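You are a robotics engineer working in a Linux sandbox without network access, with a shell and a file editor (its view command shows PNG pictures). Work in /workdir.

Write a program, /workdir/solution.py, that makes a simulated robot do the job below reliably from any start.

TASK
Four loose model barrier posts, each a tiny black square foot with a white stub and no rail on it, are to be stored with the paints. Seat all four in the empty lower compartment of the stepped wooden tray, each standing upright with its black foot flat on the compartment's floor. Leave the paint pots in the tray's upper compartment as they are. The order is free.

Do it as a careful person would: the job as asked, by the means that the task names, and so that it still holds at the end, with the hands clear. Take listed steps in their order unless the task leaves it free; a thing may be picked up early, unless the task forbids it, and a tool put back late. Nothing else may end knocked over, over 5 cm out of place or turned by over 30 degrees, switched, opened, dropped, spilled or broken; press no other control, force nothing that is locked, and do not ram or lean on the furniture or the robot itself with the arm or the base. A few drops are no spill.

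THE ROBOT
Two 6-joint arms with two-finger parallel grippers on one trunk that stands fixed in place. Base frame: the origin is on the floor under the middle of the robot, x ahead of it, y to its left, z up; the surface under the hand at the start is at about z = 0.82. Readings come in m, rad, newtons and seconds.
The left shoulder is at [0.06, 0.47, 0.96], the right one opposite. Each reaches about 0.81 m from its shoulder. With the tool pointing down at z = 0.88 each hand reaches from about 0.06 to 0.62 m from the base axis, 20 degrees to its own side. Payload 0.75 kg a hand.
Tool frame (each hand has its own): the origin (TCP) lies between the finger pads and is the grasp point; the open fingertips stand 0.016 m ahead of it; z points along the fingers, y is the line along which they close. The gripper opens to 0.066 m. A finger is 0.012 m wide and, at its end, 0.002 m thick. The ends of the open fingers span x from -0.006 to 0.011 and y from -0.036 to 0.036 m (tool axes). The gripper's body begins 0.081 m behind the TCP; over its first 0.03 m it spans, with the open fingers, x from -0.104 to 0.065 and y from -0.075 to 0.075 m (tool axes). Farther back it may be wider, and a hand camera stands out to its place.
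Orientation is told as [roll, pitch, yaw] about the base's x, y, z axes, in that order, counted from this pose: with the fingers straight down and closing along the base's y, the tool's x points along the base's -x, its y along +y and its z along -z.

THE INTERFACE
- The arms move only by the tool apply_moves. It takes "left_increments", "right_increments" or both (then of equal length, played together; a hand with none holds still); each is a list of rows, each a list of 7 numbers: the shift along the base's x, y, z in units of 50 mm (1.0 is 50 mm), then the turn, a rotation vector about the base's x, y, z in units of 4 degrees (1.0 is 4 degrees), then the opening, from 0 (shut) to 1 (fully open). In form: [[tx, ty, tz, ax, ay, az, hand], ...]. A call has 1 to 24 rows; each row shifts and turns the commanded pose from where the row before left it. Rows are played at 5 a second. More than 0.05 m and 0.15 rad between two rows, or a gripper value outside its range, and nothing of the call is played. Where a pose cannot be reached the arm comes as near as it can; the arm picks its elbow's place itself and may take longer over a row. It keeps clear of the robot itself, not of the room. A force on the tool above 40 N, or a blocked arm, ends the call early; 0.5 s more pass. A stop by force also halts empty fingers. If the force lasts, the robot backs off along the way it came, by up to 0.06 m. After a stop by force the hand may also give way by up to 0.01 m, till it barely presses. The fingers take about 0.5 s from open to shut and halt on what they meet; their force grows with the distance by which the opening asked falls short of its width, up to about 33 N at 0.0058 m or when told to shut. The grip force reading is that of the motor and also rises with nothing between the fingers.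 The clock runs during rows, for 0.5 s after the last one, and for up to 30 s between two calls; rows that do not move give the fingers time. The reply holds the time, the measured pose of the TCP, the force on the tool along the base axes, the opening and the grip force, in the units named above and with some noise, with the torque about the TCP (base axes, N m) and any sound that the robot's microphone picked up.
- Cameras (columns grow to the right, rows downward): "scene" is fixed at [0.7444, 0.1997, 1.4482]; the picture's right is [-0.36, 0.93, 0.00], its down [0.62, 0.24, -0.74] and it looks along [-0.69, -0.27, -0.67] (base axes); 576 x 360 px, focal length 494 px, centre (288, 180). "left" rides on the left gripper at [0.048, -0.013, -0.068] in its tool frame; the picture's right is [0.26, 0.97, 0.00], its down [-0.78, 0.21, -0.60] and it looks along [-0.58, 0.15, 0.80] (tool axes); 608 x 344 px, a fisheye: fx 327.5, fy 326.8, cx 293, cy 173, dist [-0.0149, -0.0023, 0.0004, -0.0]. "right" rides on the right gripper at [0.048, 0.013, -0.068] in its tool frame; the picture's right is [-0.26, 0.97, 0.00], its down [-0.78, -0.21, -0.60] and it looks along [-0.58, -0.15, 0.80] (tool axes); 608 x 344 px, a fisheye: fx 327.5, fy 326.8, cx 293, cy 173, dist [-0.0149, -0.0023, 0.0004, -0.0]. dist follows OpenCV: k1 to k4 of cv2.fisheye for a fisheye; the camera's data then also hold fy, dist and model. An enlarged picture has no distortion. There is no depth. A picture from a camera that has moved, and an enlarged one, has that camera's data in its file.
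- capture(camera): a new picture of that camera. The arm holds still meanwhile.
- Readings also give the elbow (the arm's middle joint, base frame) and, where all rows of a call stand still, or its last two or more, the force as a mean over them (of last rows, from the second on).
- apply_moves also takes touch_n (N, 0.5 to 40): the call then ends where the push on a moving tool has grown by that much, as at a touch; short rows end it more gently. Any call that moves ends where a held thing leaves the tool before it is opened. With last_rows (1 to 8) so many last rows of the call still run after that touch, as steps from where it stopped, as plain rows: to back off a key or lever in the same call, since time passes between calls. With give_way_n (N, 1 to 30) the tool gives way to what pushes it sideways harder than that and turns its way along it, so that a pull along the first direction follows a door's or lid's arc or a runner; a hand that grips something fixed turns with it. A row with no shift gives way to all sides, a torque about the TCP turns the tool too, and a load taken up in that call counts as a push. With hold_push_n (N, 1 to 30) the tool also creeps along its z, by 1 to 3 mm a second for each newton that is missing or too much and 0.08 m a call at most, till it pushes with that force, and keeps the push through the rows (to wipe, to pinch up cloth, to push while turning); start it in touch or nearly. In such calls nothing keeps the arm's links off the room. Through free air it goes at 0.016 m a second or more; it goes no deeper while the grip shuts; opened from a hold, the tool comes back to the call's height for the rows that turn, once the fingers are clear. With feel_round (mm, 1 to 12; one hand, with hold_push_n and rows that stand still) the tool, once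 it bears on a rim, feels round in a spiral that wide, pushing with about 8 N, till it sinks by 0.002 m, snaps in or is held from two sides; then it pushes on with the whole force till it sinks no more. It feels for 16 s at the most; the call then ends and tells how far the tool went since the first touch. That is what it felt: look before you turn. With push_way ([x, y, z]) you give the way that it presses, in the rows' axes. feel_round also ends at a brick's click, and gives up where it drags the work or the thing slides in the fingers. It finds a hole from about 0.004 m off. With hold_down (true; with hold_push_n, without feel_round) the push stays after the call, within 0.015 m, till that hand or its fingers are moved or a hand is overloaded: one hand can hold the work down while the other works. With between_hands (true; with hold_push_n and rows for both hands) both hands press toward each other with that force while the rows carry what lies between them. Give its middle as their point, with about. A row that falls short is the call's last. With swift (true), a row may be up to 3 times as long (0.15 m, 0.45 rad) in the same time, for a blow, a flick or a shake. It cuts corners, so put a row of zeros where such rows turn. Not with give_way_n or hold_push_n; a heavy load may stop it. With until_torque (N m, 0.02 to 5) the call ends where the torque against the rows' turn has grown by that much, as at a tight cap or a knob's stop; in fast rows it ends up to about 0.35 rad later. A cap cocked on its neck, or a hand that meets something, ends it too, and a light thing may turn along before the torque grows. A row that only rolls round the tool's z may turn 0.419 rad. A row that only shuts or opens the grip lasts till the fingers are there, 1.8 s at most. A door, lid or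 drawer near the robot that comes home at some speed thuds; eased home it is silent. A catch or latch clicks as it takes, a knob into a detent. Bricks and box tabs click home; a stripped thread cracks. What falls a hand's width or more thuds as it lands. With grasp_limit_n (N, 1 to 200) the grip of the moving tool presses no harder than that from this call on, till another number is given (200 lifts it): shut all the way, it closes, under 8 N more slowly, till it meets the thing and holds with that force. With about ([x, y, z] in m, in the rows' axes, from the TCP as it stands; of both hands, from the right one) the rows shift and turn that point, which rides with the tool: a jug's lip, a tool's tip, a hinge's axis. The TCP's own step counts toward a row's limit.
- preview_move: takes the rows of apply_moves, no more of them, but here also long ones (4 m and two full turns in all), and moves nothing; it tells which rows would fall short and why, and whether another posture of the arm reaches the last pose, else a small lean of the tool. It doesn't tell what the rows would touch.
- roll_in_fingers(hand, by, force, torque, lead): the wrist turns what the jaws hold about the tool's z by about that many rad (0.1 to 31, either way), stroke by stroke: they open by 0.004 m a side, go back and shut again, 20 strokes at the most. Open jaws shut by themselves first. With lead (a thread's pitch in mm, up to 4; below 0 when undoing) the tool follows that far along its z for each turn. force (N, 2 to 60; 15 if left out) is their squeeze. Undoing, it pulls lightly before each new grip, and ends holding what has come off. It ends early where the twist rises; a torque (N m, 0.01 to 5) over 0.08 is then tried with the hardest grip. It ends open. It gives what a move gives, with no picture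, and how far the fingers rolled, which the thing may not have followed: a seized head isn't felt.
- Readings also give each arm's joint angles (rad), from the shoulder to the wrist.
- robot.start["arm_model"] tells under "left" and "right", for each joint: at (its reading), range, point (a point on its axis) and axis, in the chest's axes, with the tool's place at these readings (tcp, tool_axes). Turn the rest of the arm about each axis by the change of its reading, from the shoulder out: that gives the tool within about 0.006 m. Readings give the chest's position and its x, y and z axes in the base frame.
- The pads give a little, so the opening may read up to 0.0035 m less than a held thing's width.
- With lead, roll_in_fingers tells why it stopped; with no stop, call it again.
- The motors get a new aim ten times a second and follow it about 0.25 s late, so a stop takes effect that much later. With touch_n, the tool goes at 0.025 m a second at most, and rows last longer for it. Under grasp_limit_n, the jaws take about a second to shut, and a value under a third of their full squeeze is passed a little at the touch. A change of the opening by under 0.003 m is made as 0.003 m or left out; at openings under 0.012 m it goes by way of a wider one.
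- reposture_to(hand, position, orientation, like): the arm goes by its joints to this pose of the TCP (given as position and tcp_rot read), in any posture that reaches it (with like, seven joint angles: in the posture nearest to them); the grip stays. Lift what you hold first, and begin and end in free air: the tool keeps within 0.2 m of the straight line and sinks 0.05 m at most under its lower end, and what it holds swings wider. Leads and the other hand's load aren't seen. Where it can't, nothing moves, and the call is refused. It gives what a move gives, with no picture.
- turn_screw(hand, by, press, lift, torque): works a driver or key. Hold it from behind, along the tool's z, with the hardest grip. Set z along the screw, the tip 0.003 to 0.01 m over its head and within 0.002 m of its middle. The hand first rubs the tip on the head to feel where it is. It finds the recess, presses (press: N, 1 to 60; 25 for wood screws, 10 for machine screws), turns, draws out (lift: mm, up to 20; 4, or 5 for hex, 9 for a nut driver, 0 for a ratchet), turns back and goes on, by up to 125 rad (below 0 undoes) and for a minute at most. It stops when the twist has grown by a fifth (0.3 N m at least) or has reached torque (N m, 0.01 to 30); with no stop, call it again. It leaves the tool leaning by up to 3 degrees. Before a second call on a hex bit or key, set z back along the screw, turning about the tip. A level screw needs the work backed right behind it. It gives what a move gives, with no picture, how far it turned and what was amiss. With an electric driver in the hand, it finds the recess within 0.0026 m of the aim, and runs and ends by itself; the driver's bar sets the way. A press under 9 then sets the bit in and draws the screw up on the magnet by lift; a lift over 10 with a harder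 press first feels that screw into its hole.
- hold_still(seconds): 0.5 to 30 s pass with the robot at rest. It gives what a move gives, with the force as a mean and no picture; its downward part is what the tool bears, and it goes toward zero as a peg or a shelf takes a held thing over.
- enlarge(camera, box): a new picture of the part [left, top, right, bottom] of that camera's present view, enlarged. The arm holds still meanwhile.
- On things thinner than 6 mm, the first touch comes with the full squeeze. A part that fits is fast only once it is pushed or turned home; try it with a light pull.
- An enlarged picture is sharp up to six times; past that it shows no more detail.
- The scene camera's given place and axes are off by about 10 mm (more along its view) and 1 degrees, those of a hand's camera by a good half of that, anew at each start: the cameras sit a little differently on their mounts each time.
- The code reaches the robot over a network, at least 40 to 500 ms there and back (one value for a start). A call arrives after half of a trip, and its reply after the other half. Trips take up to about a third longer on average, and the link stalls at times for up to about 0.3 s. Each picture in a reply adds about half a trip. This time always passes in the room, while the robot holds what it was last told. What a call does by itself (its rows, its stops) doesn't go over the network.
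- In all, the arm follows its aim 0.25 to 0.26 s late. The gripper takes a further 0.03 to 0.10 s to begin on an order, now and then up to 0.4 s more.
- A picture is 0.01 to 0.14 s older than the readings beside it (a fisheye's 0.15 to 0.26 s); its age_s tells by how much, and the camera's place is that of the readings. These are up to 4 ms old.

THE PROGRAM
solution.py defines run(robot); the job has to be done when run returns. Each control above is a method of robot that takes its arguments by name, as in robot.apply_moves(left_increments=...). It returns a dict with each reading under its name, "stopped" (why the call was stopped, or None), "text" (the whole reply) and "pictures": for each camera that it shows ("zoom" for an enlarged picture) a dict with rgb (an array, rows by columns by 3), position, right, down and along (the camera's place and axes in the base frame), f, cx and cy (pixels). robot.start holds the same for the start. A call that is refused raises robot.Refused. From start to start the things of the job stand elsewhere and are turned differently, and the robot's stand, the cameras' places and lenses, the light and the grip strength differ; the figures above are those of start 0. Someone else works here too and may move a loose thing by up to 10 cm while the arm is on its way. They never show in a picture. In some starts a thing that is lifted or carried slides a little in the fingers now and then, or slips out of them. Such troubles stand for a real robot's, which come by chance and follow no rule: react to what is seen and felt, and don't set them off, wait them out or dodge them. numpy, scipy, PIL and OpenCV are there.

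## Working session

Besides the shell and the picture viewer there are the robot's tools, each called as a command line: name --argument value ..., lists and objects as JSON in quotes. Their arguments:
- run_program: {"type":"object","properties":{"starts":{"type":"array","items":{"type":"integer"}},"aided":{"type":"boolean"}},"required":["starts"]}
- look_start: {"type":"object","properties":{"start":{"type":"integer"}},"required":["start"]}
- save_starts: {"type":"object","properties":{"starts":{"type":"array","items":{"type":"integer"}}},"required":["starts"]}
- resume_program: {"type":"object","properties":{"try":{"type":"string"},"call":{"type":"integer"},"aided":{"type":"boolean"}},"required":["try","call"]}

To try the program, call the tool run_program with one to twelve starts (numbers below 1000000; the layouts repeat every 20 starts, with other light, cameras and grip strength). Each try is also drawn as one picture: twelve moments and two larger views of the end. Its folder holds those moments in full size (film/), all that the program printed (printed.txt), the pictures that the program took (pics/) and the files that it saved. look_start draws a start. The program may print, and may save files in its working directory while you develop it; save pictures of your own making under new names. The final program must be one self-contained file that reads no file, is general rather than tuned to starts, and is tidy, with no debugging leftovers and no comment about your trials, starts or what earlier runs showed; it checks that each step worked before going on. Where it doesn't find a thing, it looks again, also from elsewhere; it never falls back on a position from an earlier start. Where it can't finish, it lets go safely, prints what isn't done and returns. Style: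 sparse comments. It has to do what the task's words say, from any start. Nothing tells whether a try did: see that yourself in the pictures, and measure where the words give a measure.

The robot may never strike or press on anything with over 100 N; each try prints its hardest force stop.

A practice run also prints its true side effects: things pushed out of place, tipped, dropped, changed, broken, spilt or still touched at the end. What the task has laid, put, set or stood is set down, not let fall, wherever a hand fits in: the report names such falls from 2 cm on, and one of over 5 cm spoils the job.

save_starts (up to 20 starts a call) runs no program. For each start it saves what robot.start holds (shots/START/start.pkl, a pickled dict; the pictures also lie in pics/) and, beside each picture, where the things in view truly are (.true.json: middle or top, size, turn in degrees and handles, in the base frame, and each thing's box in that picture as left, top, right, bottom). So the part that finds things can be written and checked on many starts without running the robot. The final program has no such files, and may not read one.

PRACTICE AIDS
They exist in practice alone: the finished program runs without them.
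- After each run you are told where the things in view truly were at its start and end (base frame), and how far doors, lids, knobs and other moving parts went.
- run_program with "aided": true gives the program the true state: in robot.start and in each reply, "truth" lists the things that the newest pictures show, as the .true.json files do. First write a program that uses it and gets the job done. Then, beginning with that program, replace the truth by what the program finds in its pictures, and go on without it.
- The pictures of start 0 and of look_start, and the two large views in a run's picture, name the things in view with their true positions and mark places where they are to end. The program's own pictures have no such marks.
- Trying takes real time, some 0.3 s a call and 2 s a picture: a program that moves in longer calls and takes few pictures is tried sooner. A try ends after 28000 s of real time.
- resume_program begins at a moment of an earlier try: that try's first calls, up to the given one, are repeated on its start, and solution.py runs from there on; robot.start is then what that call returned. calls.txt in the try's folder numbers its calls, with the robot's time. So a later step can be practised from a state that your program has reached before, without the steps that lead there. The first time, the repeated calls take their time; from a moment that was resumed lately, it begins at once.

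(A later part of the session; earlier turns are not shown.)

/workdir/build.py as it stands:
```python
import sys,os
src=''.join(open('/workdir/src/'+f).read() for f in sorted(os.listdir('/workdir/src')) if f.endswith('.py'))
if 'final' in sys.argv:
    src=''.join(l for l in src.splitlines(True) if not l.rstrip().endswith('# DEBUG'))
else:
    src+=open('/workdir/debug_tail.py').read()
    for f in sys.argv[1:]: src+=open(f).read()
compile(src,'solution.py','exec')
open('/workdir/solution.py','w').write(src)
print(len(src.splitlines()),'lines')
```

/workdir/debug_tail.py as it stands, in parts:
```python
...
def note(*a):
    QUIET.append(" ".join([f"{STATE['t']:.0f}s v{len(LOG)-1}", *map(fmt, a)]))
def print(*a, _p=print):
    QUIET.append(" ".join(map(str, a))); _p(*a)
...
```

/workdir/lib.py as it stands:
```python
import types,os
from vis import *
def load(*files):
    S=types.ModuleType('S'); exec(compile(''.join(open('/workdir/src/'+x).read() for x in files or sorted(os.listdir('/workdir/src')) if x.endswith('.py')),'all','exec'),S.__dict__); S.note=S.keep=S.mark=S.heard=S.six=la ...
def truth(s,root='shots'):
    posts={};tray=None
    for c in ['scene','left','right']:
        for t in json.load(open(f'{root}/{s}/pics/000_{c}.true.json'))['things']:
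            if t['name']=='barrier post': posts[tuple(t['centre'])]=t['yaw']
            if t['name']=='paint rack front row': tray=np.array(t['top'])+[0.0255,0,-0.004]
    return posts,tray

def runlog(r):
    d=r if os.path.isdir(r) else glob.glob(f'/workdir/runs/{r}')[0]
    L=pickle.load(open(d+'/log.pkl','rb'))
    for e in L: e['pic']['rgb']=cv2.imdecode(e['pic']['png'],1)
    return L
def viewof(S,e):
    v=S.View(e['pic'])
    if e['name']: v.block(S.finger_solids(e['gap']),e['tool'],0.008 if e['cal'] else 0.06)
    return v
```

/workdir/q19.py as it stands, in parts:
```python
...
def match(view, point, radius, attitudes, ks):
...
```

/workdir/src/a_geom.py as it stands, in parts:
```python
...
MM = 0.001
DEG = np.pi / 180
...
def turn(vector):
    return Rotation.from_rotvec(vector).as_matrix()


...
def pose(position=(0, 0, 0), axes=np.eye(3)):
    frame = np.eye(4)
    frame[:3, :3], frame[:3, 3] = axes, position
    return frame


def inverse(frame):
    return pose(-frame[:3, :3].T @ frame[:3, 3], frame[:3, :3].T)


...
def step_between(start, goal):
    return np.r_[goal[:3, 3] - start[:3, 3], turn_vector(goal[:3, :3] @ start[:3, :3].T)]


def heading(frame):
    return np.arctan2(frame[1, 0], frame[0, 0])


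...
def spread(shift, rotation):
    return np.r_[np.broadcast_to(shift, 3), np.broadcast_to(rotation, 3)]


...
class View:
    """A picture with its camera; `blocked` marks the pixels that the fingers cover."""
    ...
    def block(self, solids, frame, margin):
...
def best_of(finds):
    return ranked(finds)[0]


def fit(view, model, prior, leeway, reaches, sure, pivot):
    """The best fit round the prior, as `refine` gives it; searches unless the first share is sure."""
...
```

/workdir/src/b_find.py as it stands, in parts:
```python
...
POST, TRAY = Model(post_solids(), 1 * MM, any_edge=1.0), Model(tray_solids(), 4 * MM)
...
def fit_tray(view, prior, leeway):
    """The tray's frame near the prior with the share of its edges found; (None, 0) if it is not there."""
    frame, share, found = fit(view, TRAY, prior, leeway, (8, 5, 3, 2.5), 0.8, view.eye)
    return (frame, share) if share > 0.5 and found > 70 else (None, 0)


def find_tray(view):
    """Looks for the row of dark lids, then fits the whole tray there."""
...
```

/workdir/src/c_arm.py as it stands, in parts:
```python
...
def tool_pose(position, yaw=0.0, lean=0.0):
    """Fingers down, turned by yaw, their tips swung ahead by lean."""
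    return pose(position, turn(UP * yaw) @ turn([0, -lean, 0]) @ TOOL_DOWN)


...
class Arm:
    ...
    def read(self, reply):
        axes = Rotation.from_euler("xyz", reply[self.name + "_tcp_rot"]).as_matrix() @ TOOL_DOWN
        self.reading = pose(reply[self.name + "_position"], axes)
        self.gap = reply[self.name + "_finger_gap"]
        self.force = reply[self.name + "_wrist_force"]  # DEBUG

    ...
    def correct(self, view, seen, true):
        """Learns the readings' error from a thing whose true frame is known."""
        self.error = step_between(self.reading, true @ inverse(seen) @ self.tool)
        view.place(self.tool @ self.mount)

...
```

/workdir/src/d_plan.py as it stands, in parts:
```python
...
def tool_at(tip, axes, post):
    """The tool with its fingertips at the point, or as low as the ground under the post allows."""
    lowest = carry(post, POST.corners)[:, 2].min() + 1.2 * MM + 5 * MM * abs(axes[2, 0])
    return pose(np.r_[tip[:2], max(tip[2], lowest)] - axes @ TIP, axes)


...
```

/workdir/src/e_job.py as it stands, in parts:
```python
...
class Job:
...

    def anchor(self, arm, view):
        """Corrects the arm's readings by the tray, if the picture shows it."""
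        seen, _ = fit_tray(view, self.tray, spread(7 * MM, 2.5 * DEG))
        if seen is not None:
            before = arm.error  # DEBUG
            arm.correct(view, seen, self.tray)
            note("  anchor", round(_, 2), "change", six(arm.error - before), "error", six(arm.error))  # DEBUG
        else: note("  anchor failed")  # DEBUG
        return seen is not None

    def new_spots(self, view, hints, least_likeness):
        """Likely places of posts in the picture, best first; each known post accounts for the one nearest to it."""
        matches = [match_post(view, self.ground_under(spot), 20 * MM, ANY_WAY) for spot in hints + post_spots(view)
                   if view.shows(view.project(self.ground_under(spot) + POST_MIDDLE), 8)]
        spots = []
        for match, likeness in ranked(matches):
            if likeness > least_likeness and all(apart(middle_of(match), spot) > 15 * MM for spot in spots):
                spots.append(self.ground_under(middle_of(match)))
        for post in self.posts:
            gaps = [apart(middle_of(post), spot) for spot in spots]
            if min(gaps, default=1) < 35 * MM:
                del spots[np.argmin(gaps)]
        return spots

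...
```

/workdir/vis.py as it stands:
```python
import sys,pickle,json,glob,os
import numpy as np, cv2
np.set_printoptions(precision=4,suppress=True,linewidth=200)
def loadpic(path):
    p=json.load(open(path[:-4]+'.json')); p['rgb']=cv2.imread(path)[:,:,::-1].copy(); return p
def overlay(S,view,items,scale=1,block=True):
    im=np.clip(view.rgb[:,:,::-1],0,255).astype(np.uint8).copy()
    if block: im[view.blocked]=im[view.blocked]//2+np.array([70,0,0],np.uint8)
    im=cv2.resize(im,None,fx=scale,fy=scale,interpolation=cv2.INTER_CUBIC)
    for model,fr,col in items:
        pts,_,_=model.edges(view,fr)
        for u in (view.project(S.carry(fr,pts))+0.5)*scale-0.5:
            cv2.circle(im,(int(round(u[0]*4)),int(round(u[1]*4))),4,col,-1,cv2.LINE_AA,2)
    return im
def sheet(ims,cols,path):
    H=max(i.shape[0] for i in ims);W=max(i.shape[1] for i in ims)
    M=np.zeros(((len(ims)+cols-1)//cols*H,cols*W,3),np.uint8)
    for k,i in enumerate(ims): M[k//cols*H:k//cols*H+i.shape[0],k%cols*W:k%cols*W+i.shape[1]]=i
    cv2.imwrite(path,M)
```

View /workdir/pics/show.png

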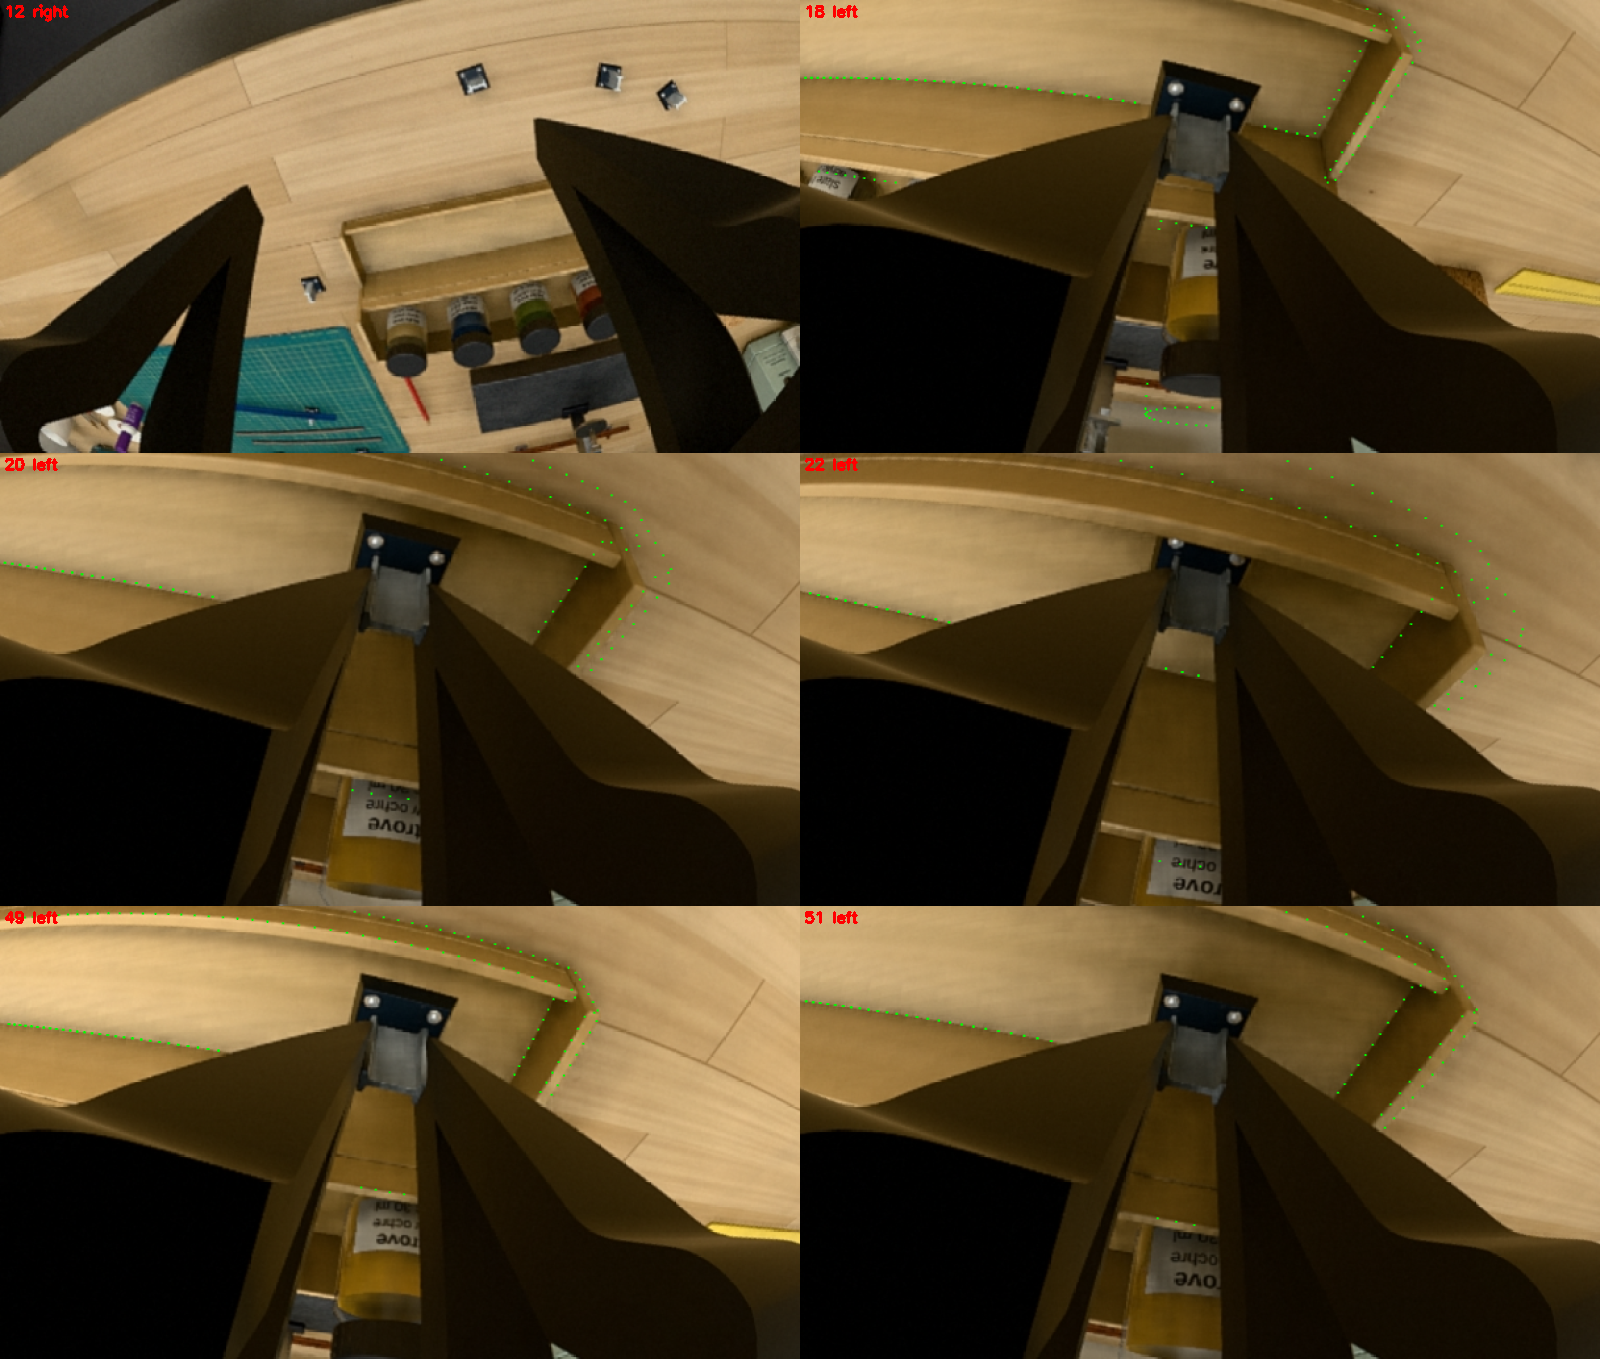

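```bash
cd /workdir && cat > q50.py <<'EOF'
from lib import *
import re,time
from multiprocessing import Pool
S=load()
def six(s): return "[" + " ".join(f"{v:.1f}" for v in np.r_[s[:3] * 1e3, np.degrees(s[3:])]) + "]"
def trays(d):
    # tray frames in force at each view index, rebuilt from notes
    out=[];hint=None
    L=runlog(d)
    for l in open(d+'/notes.txt'):
        m=re.match(r'\d+s v(-?\d+) (scene|hand) tray <(-?\d+) (-?\d+) (-?\d+) h(-?\d+)',l)
        if m and m[2]=='scene': hint=float(m[6])
        if m and m[2]=='hand':
            k=int(m[1]); v=viewof(S,L[k])
            p=S.pose(np.array([float(m[3]),float(m[4]),float(m[5])])*1e-3,S.turn(S.UP*np.radians(float(m[6]))))
            out.append((k,p,hint))
    return L,out
def job(d):
    res=[]
    txt=open(d+'/notes.txt').read().splitlines()
    weak=[(int(m[1]),m[2]) for m in (re.match(r'\d+s v(\d+)\s+anchor (\S+)',l) for l in txt) if m and (m[2]=='failed' or float(m[2])<0.8)]
    if not weak: return res
    L,tr=trays(d)
    # tray: refit from the first good anchor after each location
    for k,sh in weak:
        k0,p,hint=[t for t in tr if t[0]<=k][-1]
        v=viewof(S,L[k0]); seen=S.find_tray(v)[0]
        if seen is None: continue
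        axes=S.turn(S.UP*np.radians(hint)); c=v.eye+axes@seen[:3,:3].T@(seen[:3,3]-v.eye)
        tray=S.pose(np.r_[c[:2],0.82],axes)
        e=L[k]; v=viewof(S,e); held=e['gap']<0.02
        if held:
            H=S.inverse(S.tool_at(np.array([0,0,0.013]),S.tool_pose((0,0,0),0,18*S.DEG)[:3,:3],np.eye(4)))
            v.block([S.POST.corners],e['tool']@H,0.02)
        row=[]
        for lw in (S.spread(7e-3,2.5*S.DEG),S.spread(12e-3,3*S.DEG),S.spread(14e-3,4*S.DEG)):
            f,s,n=S.fit(v,S.TRAY,tray,lw,(8,5,3,2.5),0.8,v.eye)
            row.append(f"{s:.2f}/{n} {six(S.step_between(e['tool'],tray@S.inverse(f)@e['tool']))}")
        res.append(f"{d[5:]} v{k} {'held' if held else 'free'} {sh}: "+' | '.join(row))
    return res
if __name__=='__main__':
    ds=sum((sorted(glob.glob(a)) for a in sys.argv[1:]),[])
    with Pool(4) as P:
        for r in P.imap(job,ds):
            for l in r: print(l,flush=True)
EOF
nproc; time python3 q50.py 'runs/022_*' 'runs/020_*' 'runs/019_start2' 'runs/019_start3' 'runs/018_start15'
```

```text
2
020_start100 v18 held 0.76: 0.77/128 [1.0 -1.7 -1.3 -0.3 -0.2 0.0] | 0.76/128 [1.1 -1.7 -1.4 -0.2 -0.3 0.1] | 0.77/129 [1.1 -1.7 -1.4 -0.3 -0.3 0.1]
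020_start100 v20 held 0.79: 0.80/135 [0.2 -2.2 -0.5 -0.1 0.1 0.1] | 0.79/134 [0.2 -2.2 -0.4 -0.1 0.1 0.1] | 0.79/134 [0.2 -2.2 -0.4 -0.1 0.2 0.1]
020_start100 v50 free 0.71: 0.72/397 [0.8 2.6 5.8 0.5 0.2 0.5] | 0.71/394 [1.0 3.6 7.0 0.4 0.4 0.4] | 0.71/392 [0.9 3.9 7.1 0.3 0.4 0.4]
020_start100 v62 held 0.73: 0.73/174 [0.5 1.1 -0.0 0.1 0.1 0.2] | 0.73/173 [0.5 1.1 -0.0 0.1 0.1 0.2] | 0.73/173 [0.5 1.1 -0.0 0.1 0.1 0.2]
020_start100 v64 held 0.77: 0.77/169 [0.5 1.3 -0.5 0.1 -0.1 0.3] | 0.78/170 [0.5 1.3 -0.6 0.2 -0.1 0.3] | 0.77/169 [0.5 1.3 -0.6 0.2 -0.1 0.3]
020_start105 v29 held 0.79: 0.77/194 [-5.8 6.6 3.4 1.2 -1.4 1.1] | 0.79/196 [-5.9 6.6 3.4 1.2 -1.4 1.1] | 0.78/196 [-5.9 6.6 3.4 1.2 -1.4 1.1]
020_start105 v31 held 0.75: 0.75/154 [-1.3 3.3 -0.8 0.2 -0.2 0.4] | 0.75/155 [-1.3 3.4 -0.8 0.2 -0.2 0.4] | 0.75/154 [-1.3 3.3 -0.8 0.2 -0.2 0.4]
020_start105 v33 held 0.74: 0.77/138 [-0.8 3.7 -0.0 -0.1 0.2 -0.1] | 0.74/140 [-0.8 4.1 0.1 -0.2 0.4 -0.4] | 0.73/139 [-0.8 4.1 0.1 -0.3 0.5 -0.4]
020_start105 v66 held 0.79: 0.79/210 [-0.4 -6.0 -0.4 0.2 0.0 0.3] | 0.79/208 [-0.5 -6.3 -0.5 0.2 -0.1 0.4] | 0.79/208 [-0.5 -6.3 -0.5 0.2 -0.1 0.4]
020_start126 v28 free 0.78: 0.78/442 [-1.6 -0.4 2.0 -0.0 0.2 0.1] | 0.78/442 [-1.5 -0.6 2.2 0.0 0.3 0.1] | 0.78/442 [-1.5 -0.6 2.1 -0.0 0.3 0.1]
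020_start126 v32 free 0.78: 0.77/278 [0.1 0.3 2.5 -0.0 -0.2 0.5] | 0.78/280 [0.1 0.4 2.5 -0.0 -0.2 0.5] | 0.77/278 [0.1 0.4 2.6 -0.0 -0.1 0.5]
020_start142 v42 held 0.73: 0.73/113 [1.7 -1.1 -1.0 -0.3 -0.3 -0.2] | 0.73/111 [1.7 -1.1 -1.1 -0.3 -0.3 -0.3] | 0.73/111 [1.7 -1.1 -1.1 -0.3 -0.3 -0.2]
020_start142 v44 held 0.7: 0.73/117 [1.1 0.5 0.1 0.2 0.2 0.6] | 0.73/117 [1.1 0.4 0.1 0.3 0.2 0.7] | 0.73/115 [1.1 0.4 0.1 0.3 0.2 0.7]
020_start142 v53 held 0.75: 0.75/154 [1.0 0.4 -0.5 -0.1 -0.2 0.1] | 0.75/154 [1.0 0.3 -0.5 -0.1 -0.2 0.1] | 0.75/154 [1.0 0.3 -0.5 -0.1 -0.2 0.1]
020_start147 v6 free 0.75: 0.75/422 [-0.3 0.7 -0.4 -0.0 0.4 0.5] | 0.75/421 [-0.3 0.7 -0.5 -0.0 0.3 0.5] | 0.75/422 [-0.3 0.7 -0.4 -0.0 0.4 0.5]
020_start147 v28 free 0.79: 0.79/421 [-0.3 -0.7 0.1 0.1 -0.0 -0.1] | 0.79/422 [-0.3 -0.8 0.0 0.2 -0.0 -0.1] | 0.79/421 [-0.3 -0.9 0.0 0.2 -0.0 -0.1]
020_start147 v33 free failed: 0.98/68 [2.2 1.3 -0.5 1.4 -0.7 -0.6] | 0.98/67 [3.0 1.0 -2.0 1.4 -0.8 -0.6] | 0.98/67 [3.2 0.6 -2.2 1.5 -0.8 -0.6]
020_start147 v54 held 0.79: 0.80/145 [-2.2 -2.4 -0.4 0.6 -0.1 0.4] | 0.82/147 [-2.3 -2.6 -0.5 0.7 -0.2 0.5] | 0.81/146 [-2.2 -2.7 -0.6 0.7 -0.3 0.5]
020_start147 v56 held 0.72: 0.73/144 [-1.5 -1.1 -0.0 -0.2 0.3 -0.5] | 0.73/144 [-1.5 -1.0 -0.0 -0.2 0.3 -0.5] | 0.73/144 [-1.5 -1.0 -0.0 -0.2 0.3 -0.5]
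020_start147 v65 held 0.73: 0.72/197 [-1.4 -1.9 -0.2 0.0 0.2 -0.3] | 0.73/198 [-1.4 -2.0 -0.2 0.1 0.2 -0.2] | 0.71/194 [-1.4 -2.1 -0.2 0.1 0.2 -0.2]
020_start147 v67 held 0.72: 0.71/161 [-1.2 -0.9 -0.5 -0.1 0.1 -0.5] | 0.72/165 [-1.2 -1.1 -0.5 -0.0 0.1 -0.5] | 0.72/164 [-1.2 -1.1 -0.5 -0.0 0.1 -0.5]
020_start147 v72 free 0.78: 0.78/429 [-0.9 -0.9 -0.5 0.2 -0.0 -0.4] | 0.78/429 [-1.0 -1.2 -0.6 0.2 -0.1 -0.3] | 0.78/429 [-1.0 -1.2 -0.6 0.2 -0.1 -0.3]
020_start168 v29 held 0.79: 0.79/176 [-0.3 2.2 -1.2 0.7 -0.5 0.9] | 0.78/175 [-0.2 2.2 -1.3 0.7 -0.6 1.0] | 0.79/176 [-0.2 2.1 -1.4 0.7 -0.6 1.0]
020_start168 v31 held 0.71: 0.68/138 [-0.5 2.8 -0.1 0.1 -0.2 0.4] | 0.71/144 [-0.6 3.4 0.2 -0.2 0.2 0.1] | 0.70/139 [-0.6 3.1 0.1 -0.1 0.0 0.2]
020_start168 v40 held 0.78: 0.80/223 [-1.4 2.3 -0.8 0.3 -0.1 0.7] | 0.80/222 [-1.4 2.4 -0.8 0.2 -0.1 0.7] | 0.80/221 [-1.4 2.2 -0.8 0.3 -0.1 0.7]
020_start189 v3 free 0.76: 0.77/344 [-1.1 1.7 2.7 -0.1 0.8 0.4] | 0.76/339 [-0.9 2.6 3.3 -0.2 0.9 0.3] | 0.76/340 [-1.0 2.9 3.3 -0.2 0.8 0.3]
020_start189 v6 free 0.72: 0.73/320 [-3.1 1.6 1.0 -0.0 0.2 0.5] | 0.72/318 [-3.3 2.6 1.0 -0.2 0.2 0.3] | 0.72/315 [-3.2 2.6 1.2 -0.2 0.2 0.3]
020_start189 v14 free 0.79: 0.79/348 [-0.2 -2.5 3.3 -0.5 0.8 0.1] | 0.78/342 [0.1 -3.2 3.9 -0.5 0.9 0.1] | 0.77/341 [0.2 -3.3 4.1 -0.5 1.0 0.1]
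020_start189 v27 held 0.77: 0.75/192 [-3.2 -5.1 -0.7 -0.1 -0.1 0.4] | 0.76/195 [-3.3 -5.3 -0.6 0.0 -0.1 0.4] | 0.76/194 [-3.3 -5.4 -0.6 0.0 -0.1 0.5]
020_start189 v38 held 0.76: 0.75/237 [-3.3 -5.1 -0.1 -0.2 0.2 0.4] | 0.76/239 [-3.3 -5.2 -0.1 -0.1 0.2 0.4] | 0.75/238 [-3.3 -5.2 -0.2 -0.1 0.2 0.4]
020_start189 v49 held 0.73: 0.73/166 [-1.9 -5.7 -0.3 0.5 0.4 0.8] | 0.73/168 [-1.8 -5.9 -0.4 0.6 0.4 0.8] | 0.73/167 [-1.8 -6.0 -0.5 0.6 0.4 0.8]
020_start189 v51 held 0.71: 0.73/158 [-2.1 -4.2 0.0 -0.1 0.1 0.4] | 0.72/156 [-2.0 -4.3 -0.0 -0.1 0.1 0.5] | 0.72/154 [-2.0 -4.3 -0.0 -0.1 0.1 0.5]
020_start189 v62 held 0.77: 0.78/206 [-2.4 -4.6 -0.0 0.0 0.1 0.5] | 0.77/203 [-2.4 -4.6 0.0 0.0 0.2 0.5] | 0.77/203 [-2.4 -4.7 -0.0 0.0 0.1 0.5]
020_start189 v67 free 0.74: 0.74/325 [-0.6 1.7 2.6 -0.0 0.7 0.4] | 0.73/322 [-0.4 2.4 3.2 -0.1 0.8 0.3] | 0.74/323 [-0.4 2.7 3.2 -0.2 0.8 0.3]
019_start2 v26 free 0.77: 0.77/159 [-0.6 -2.5 1.6 -0.1 0.1 0.1] | 0.77/159 [-0.4 -3.3 2.4 -0.0 0.2 0.2] | 0.77/159 [-0.5 -3.5 2.1 0.0 0.2 0.2]
019_start2 v59 free 0.79: 0.79/539 [3.6 -1.1 3.7 0.1 -0.5 -0.4] | 0.78/537 [3.6 -1.5 4.1 0.1 -0.5 -0.3] | 0.78/537 [3.7 -1.4 4.1 0.1 -0.4 -0.4]
019_start2 v91 held failed: 0.81/64 [2.6 -3.1 -0.5 -0.1 -1.1 -0.8] | 0.82/65 [2.6 -3.6 -0.6 -0.0 -1.2 -0.7] | 0.82/65 [2.6 -3.6 -0.7 -0.0 -1.3 -0.7]
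019_start2 v93 held failed: 0.71/43 [2.2 0.4 0.2 0.2 -0.7 0.4] | 0.80/50 [3.0 -3.8 -0.7 -0.0 -1.2 -0.8] | 0.80/50 [2.9 -3.8 -0.7 -0.0 -1.2 -0.8]
019_start2 v102 held 0.79: 0.77/130 [0.4 -3.7 -0.4 0.2 -0.2 -0.2] | 0.77/130 [0.5 -3.8 -0.5 0.2 -0.2 -0.1] | 0.77/129 [0.5 -3.8 -0.5 0.2 -0.2 -0.1]
019_start3 v24 free 0.69: 0.70/323 [-2.0 -2.9 2.2 0.0 0.3 -0.2] | 0.69/318 [-2.1 -4.4 2.7 0.2 0.4 0.0] | 0.69/317 [-2.1 -4.9 3.0 0.3 0.4 0.1]
019_start3 v72 held 0.68: 0.67/265 [-6.5 -1.7 -2.5 0.2 3.4 -0.5] | 0.68/267 [-6.9 -1.3 -2.3 0.2 3.5 -0.6] | 0.67/266 [-7.2 -0.9 -2.1 0.2 3.5 -0.6]
019_start3 v74 held 0.59: 0.58/147 [-1.4 -1.6 -4.1 0.5 -0.3 -0.6] | 0.61/121 [-0.9 -2.8 -5.3 0.6 -1.0 -0.3] | 0.89/119 [-0.2 -4.0 -6.2 0.6 -1.6 0.1]
019_start3 v85 held 0.79: 0.80/248 [-0.9 -3.5 -0.2 0.1 0.3 -0.1] | 0.80/247 [-0.9 -3.5 -0.2 0.1 0.3 -0.1] | 0.80/249 [-0.9 -3.5 -0.2 0.1 0.3 -0.1]
019_start3 v99 held 0.71: 0.72/224 [-8.9 -1.9 -1.2 0.9 0.2 -0.4] | 0.70/222 [-10.0 -1.3 -0.4 0.9 0.5 -0.5] | 0.70/222 [-10.1 -1.1 -0.3 0.9 0.5 -0.5]
019_start3 v101 held 0.72: 0.73/216 [-1.5 -2.5 -1.2 0.2 -0.2 -0.0] | 0.63/158 [0.9 -3.3 -2.5 0.1 -0.9 -0.1] | 0.63/158 [0.9 -3.4 -2.5 0.1 -0.9 -0.0]
018_start15 v3 free 0.79: 0.78/465 [0.5 0.1 1.9 -0.1 0.7 -0.3] | 0.78/467 [0.6 0.2 2.2 -0.1 0.7 -0.3] | 0.78/467 [0.6 0.4 2.2 -0.1 0.7 -0.4]
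018_start15 v6 free 0.77: 0.76/462 [-0.9 -0.8 0.4 -0.1 0.0 -0.4] | 0.76/462 [-0.9 -1.0 0.4 -0.1 -0.0 -0.4] | 0.76/462 [-1.0 -1.2 0.3 -0.0 -0.0 -0.3]
018_start15 v19 free 0.79: 0.79/473 [0.6 0.0 1.7 -0.1 0.5 -0.5] | 0.79/471 [0.7 0.2 1.8 -0.1 0.5 -0.5] | 0.79/470 [0.8 0.3 2.0 -0.1 0.6 -0.6]
018_start15 v25 free failed: 0.00/0 [0.0 0.0 0.0 0.0 0.0 0.0] | 0.00/0 [0.0 0.0 0.0 0.0 0.0 0.0] | 0.00/0 [0.0 0.0 0.0 0.0 0.0 0.0]
018_start15 v34 free failed: 0.00/0 [-0.0 0.0 0.0 0.0 0.0 0.0] | 0.00/0 [-0.0 0.0 0.0 0.0 0.0 0.0] | 0.00/0 [-0.0 0.0 0.0 0.0 0.0 0.0]
018_start15 v35 free failed: 0.00/0 [-0.0 0.0 0.0 0.0 0.0 0.0] | 0.00/0 [-0.0 0.0 0.0 0.0 0.0 0.0] | 0.00/0 [-0.0 0.0 0.0 0.0 0.0 0.0]
018_start15 v38 free 0.54: 0.45/139 [-1.5 -13.9 0.8 -3.3 1.0 -4.1] | 0.51/154 [-2.9 -20.7 2.9 -2.6 1.2 -3.2] | 0.53/157 [-2.7 -20.9 3.4 -2.7 1.3 -3.1]
018_start15 v42 free failed: 0.28/21 [0.9 2.7 1.1 0.8 -0.5 0.3] | 0.28/21 [0.9 3.9 2.0 0.6 -0.4 0.1] | 0.28/21 [0.8 4.3 2.0 0.5 -0.5 0.1]
018_start15 v50 free 0.79: 0.79/468 [-0.1 -0.1 1.8 -0.1 0.4 -0.4] | 0.79/467 [0.1 0.0 2.0 -0.1 0.5 -0.5] | 0.80/470 [0.1 0.2 2.0 -0.1 0.5 -0.5]
018_start15 v56 free failed: 0.00/0 [-0.0 0.0 0.0 0.0 0.0 -0.0] | 0.00/0 [-0.0 0.0 0.0 0.0 0.0 -0.0] | 0.00/0 [-0.0 0.0 0.0 0.0 0.0 -0.0]
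018_start15 v86 held 0.71: 0.64/140 [0.4 -1.4 -1.2 -0.3 -0.6 -0.9] | 0.65/141 [0.2 -1.4 -1.5 -0.3 -0.9 -1.0] | 0.67/145 [0.2 -1.4 -1.7 -0.2 -1.0 -1.0]
018_start15 v88 held 0.74: 0.74/161 [-1.3 -1.6 -1.4 -0.1 -0.5 -0.1] | 0.74/161 [-1.2 -1.7 -1.5 -0.1 -0.5 -0.1] | 0.75/164 [-1.2 -1.8 -1.5 -0.1 -0.5 -0.1]
018_start15 v97 held 0.74: 0.74/197 [-0.7 -2.9 -0.0 0.0 0.3 -0.0] | 0.74/199 [-0.7 -2.9 0.0 0.1 0.3 -0.0] | 0.74/196 [-0.7 -3.0 -0.0 0.1 0.2 0.0]
018_start15 v99 held 0.66: 0.66/173 [-1.5 -1.8 -0.5 0.1 0.2 -0.1] | 0.66/172 [-1.5 -1.9 -0.5 0.1 0.2 -0.1] | 0.66/173 [-1.5 -1.9 -0.4 0.1 0.2 -0.1]
018_start15 v104 free 0.78: 0.79/466 [0.3 -0.4 2.1 0.0 0.4 -0.4] | 0.79/462 [0.5 -0.5 2.4 0.0 0.5 -0.3] | 0.78/463 [0.5 -0.5 2.4 0.0 0.5 -0.4]
real	8m28.163s
user	13m51.802s
sys	0m56.354s
```

```bash
cd /workdir && cat > q51.py <<'EOF'
from lib import *
import time
S=load()
def six(s): return "[" + " ".join(f"{v:.1f}" for v in np.r_[s[:3] * 1e3, np.degrees(s[3:])]) + "]"
L=runlog('runs/022_start210')
print([(k,e['tag']) for k,e in enumerate(L[:4])])
hint,_=S.find_tray(S.View(L[0]['pic']))
v=viewof(S,L[2]); seen,sh=S.fit_tray(v,hint,S.spread(12e-3,3*S.DEG)); print(sh)
axes=S.turn(S.UP*S.heading(hint)); c=v.eye+axes@seen[:3,:3].T@(seen[:3,3]-v.eye)
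tray=S.pose(np.r_[c[:2],0.82],axes); print(tray[:3,3])
H=S.inverse(S.tool_at(np.array([0,0,0.013]),S.tool_pose((0,0,0),0,18*S.DEG)[:3,:3],np.eye(4)))
for k in (18,20,22,25,27,49,51):
    e=L[k]; v=viewof(S,e); v.block([S.POST.corners],e['tool']@H,0.02)
    row=[]
    for lw in (S.spread(7e-3,2.5*S.DEG),S.spread(12e-3,3*S.DEG),S.spread(14e-3,4*S.DEG),S.spread(14e-3,2*S.DEG)):
        t=time.time()
        f,s,n=S.fit(v,S.TRAY,tray,lw,(8,5,3,2.5),0.8,v.eye)
        row.append(f"{s:.2f}/{n} {six(S.step_between(e['tool'],tray@S.inverse(f)@e['tool']))} {time.time()-t:.1f}s")
    print(k,six(e['error']),np.round(e['tool'][:3,3]*1e3),' | '.join(row))
for k in (6,10,11,14,15,16,17,38,45,46,47,48): print(k,six(L[k]['error']),np.round(L[k]['tool'][:3,3]*1e3))
EOF
python3 q51.py
```

```text
[(0, 'scene'), (1, 'full'), (2, 'full'), (3, 'full')]
0.8708881219694988
[0.4479 0.0103 0.82  ]
18 [6.4 7.4 -13.1 6.5 -3.7 2.2] [410. 101. 887.] 0.55/107 [3.0 -4.1 4.7 0.2 -0.9 -2.8] 0.9s | 0.83/172 [-5.7 -9.6 15.8 -0.7 -0.8 -3.6] 1.1s | 0.86/181 [-6.4 -7.1 14.4 -1.7 -1.7 -4.4] 1.1s | 0.81/168 [-5.2 -10.8 16.2 -0.2 -0.3 -3.1] 1.1s
20 [9.9 3.3 -9.3 7.1 -4.9 -0.2] [419. 103. 857.] 0.51/57 [-7.1 -0.9 3.8 0.3 -1.2 0.6] 0.8s | 0.88/107 [-11.5 -3.9 9.3 -2.0 -0.3 -2.2] 0.9s | 0.98/118 [-11.7 -3.3 9.2 -2.4 -0.7 -2.7] 1.0s | 0.77/92 [-10.8 -5.3 9.4 -0.9 0.2 -0.9] 1.0s
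22 [9.9 3.3 -9.3 7.1 -4.9 -0.2] [421. 100. 842.] 0.48/56 [-8.6 -0.9 4.8 0.0 -1.0 0.6] 0.9s | 0.91/116 [-13.0 -3.5 8.9 -2.7 -0.4 -3.2] 1.0s | 0.92/118 [-13.0 -3.4 8.9 -2.8 -0.3 -3.3] 1.0s | 0.58/74 [-11.8 -5.7 8.8 -0.8 0.6 -0.5] 0.9s
25 [9.9 3.3 -9.3 7.1 -4.9 -0.2] [417.  99. 861.] 0.53/60 [-1.6 1.6 0.5 -0.1 0.5 0.0] 1.0s | 0.90/116 [-11.7 -3.7 9.0 -2.1 -0.3 -2.2] 1.0s | 0.99/128 [-11.9 -3.2 8.9 -2.4 -0.6 -2.6] 1.0s | 0.76/98 [-11.0 -5.1 9.1 -1.1 0.3 -1.0] 0.9s
27 [9.9 3.3 -9.3 7.1 -4.9 -0.2] [425. 101. 841.] 0.52/58 [-9.1 -0.7 4.8 0.0 -1.0 0.6] 0.8s | 0.96/123 [-13.5 -3.6 8.9 -2.8 -0.3 -3.3] 1.1s | 0.97/123 [-13.5 -3.5 8.9 -2.9 -0.2 -3.4] 1.1s | 0.59/76 [-12.4 -5.7 8.9 -0.8 0.7 -0.5] 1.1s
49 [7.1 5.4 -1.3 5.5 -8.2 1.0] [407. 100. 886.] 0.98/146 [-7.2 -1.9 -1.0 -0.2 1.9 -3.1] 1.4s | 0.98/146 [-7.2 -1.8 -1.0 -0.3 1.9 -3.1] 1.4s | 0.99/147 [-7.1 -1.8 -0.9 -0.3 1.9 -3.1] 1.3s | 0.98/147 [-7.3 -2.0 -1.1 -0.1 1.7 -3.0] 1.4s
51 [0.2 4.1 -2.3 5.0 -6.5 -2.1] [420. 102. 861.] 0.98/106 [-1.4 -3.2 2.0 -0.4 0.6 -0.4] 0.0s | 0.98/106 [-1.4 -3.3 2.1 -0.4 0.6 -0.5] 0.0s | 0.98/106 [-1.4 -3.3 2.1 -0.4 0.6 -0.5] 0.0s | 0.98/106 [-1.4 -3.3 2.1 -0.4 0.6 -0.4] 0.0s
6 [6.2 5.1 -4.8 4.5 -7.3 2.7] [ 263.   47. 1048.]
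10 [5.8 4.8 -5.1 4.6 -7.3 2.7] [ 250.   51. 1061.]
11 [3.5 4.2 -12.1 6.2 -6.9 3.0] [ 330.  152. 1060.]
14 [4.1 7.4 -6.5 6.9 -6.4 2.3] [318. 121. 887.]
15 [6.1 7.1 -14.5 7.3 -4.2 2.2] [334.  94. 852.]
16 [6.4 7.2 -14.0 7.0 -3.5 2.1] [330.  96. 845.]
17 [6.4 7.4 -13.1 6.5 -3.7 2.2] [331.  96. 888.]
38 [6.3 5.1 -5.6 4.6 -7.3 2.9] [ 223.   89. 1022.]
45 [8.5 5.6 -2.8 4.7 -7.5 1.1] [306.  85. 887.]
46 [6.7 5.8 -0.6 4.5 -9.2 1.2] [312. 105. 848.]
47 [7.0 5.5 -1.1 5.3 -8.3 1.0] [312. 101. 846.]
48 [7.1 5.4 -1.3 5.5 -8.2 1.0] [312.  99. 888.]
```

```bash
cd /workdir && python3 - <<'EOF'
p='/workdir/src/e_job.py'
s=open(p).read()
i=s.index('    def anchor(self, arm, view):'); j=s.index('    def new_spots(')
s=s[:i]+'''    def anchor(self, arm, view):
        """Corrects the arm's readings by the tray, if the picture shows it."""
        seen, share = fit_tray(view, self.tray, spread(7 * MM, 2.5 * DEG))
        if share < 0.7:
            seen, share = best_of([(seen, share), fit_tray(view, self.tray, spread(14 * MM, 4 * DEG))])
        before = arm.error  # DEBUG
        if share > 0.6:
            arm.correct(view, seen, self.tray)
            note("  anchor", round(share, 2), "change", six(arm.error - before), "error", six(arm.error))  # DEBUG
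        else: note("  anchor failed", round(share, 2))  # DEBUG
        return share > 0.6

'''+s[j:]
open(p,'w').write(s)
EOF
python3 build.py
```

```text
1232 lines
```

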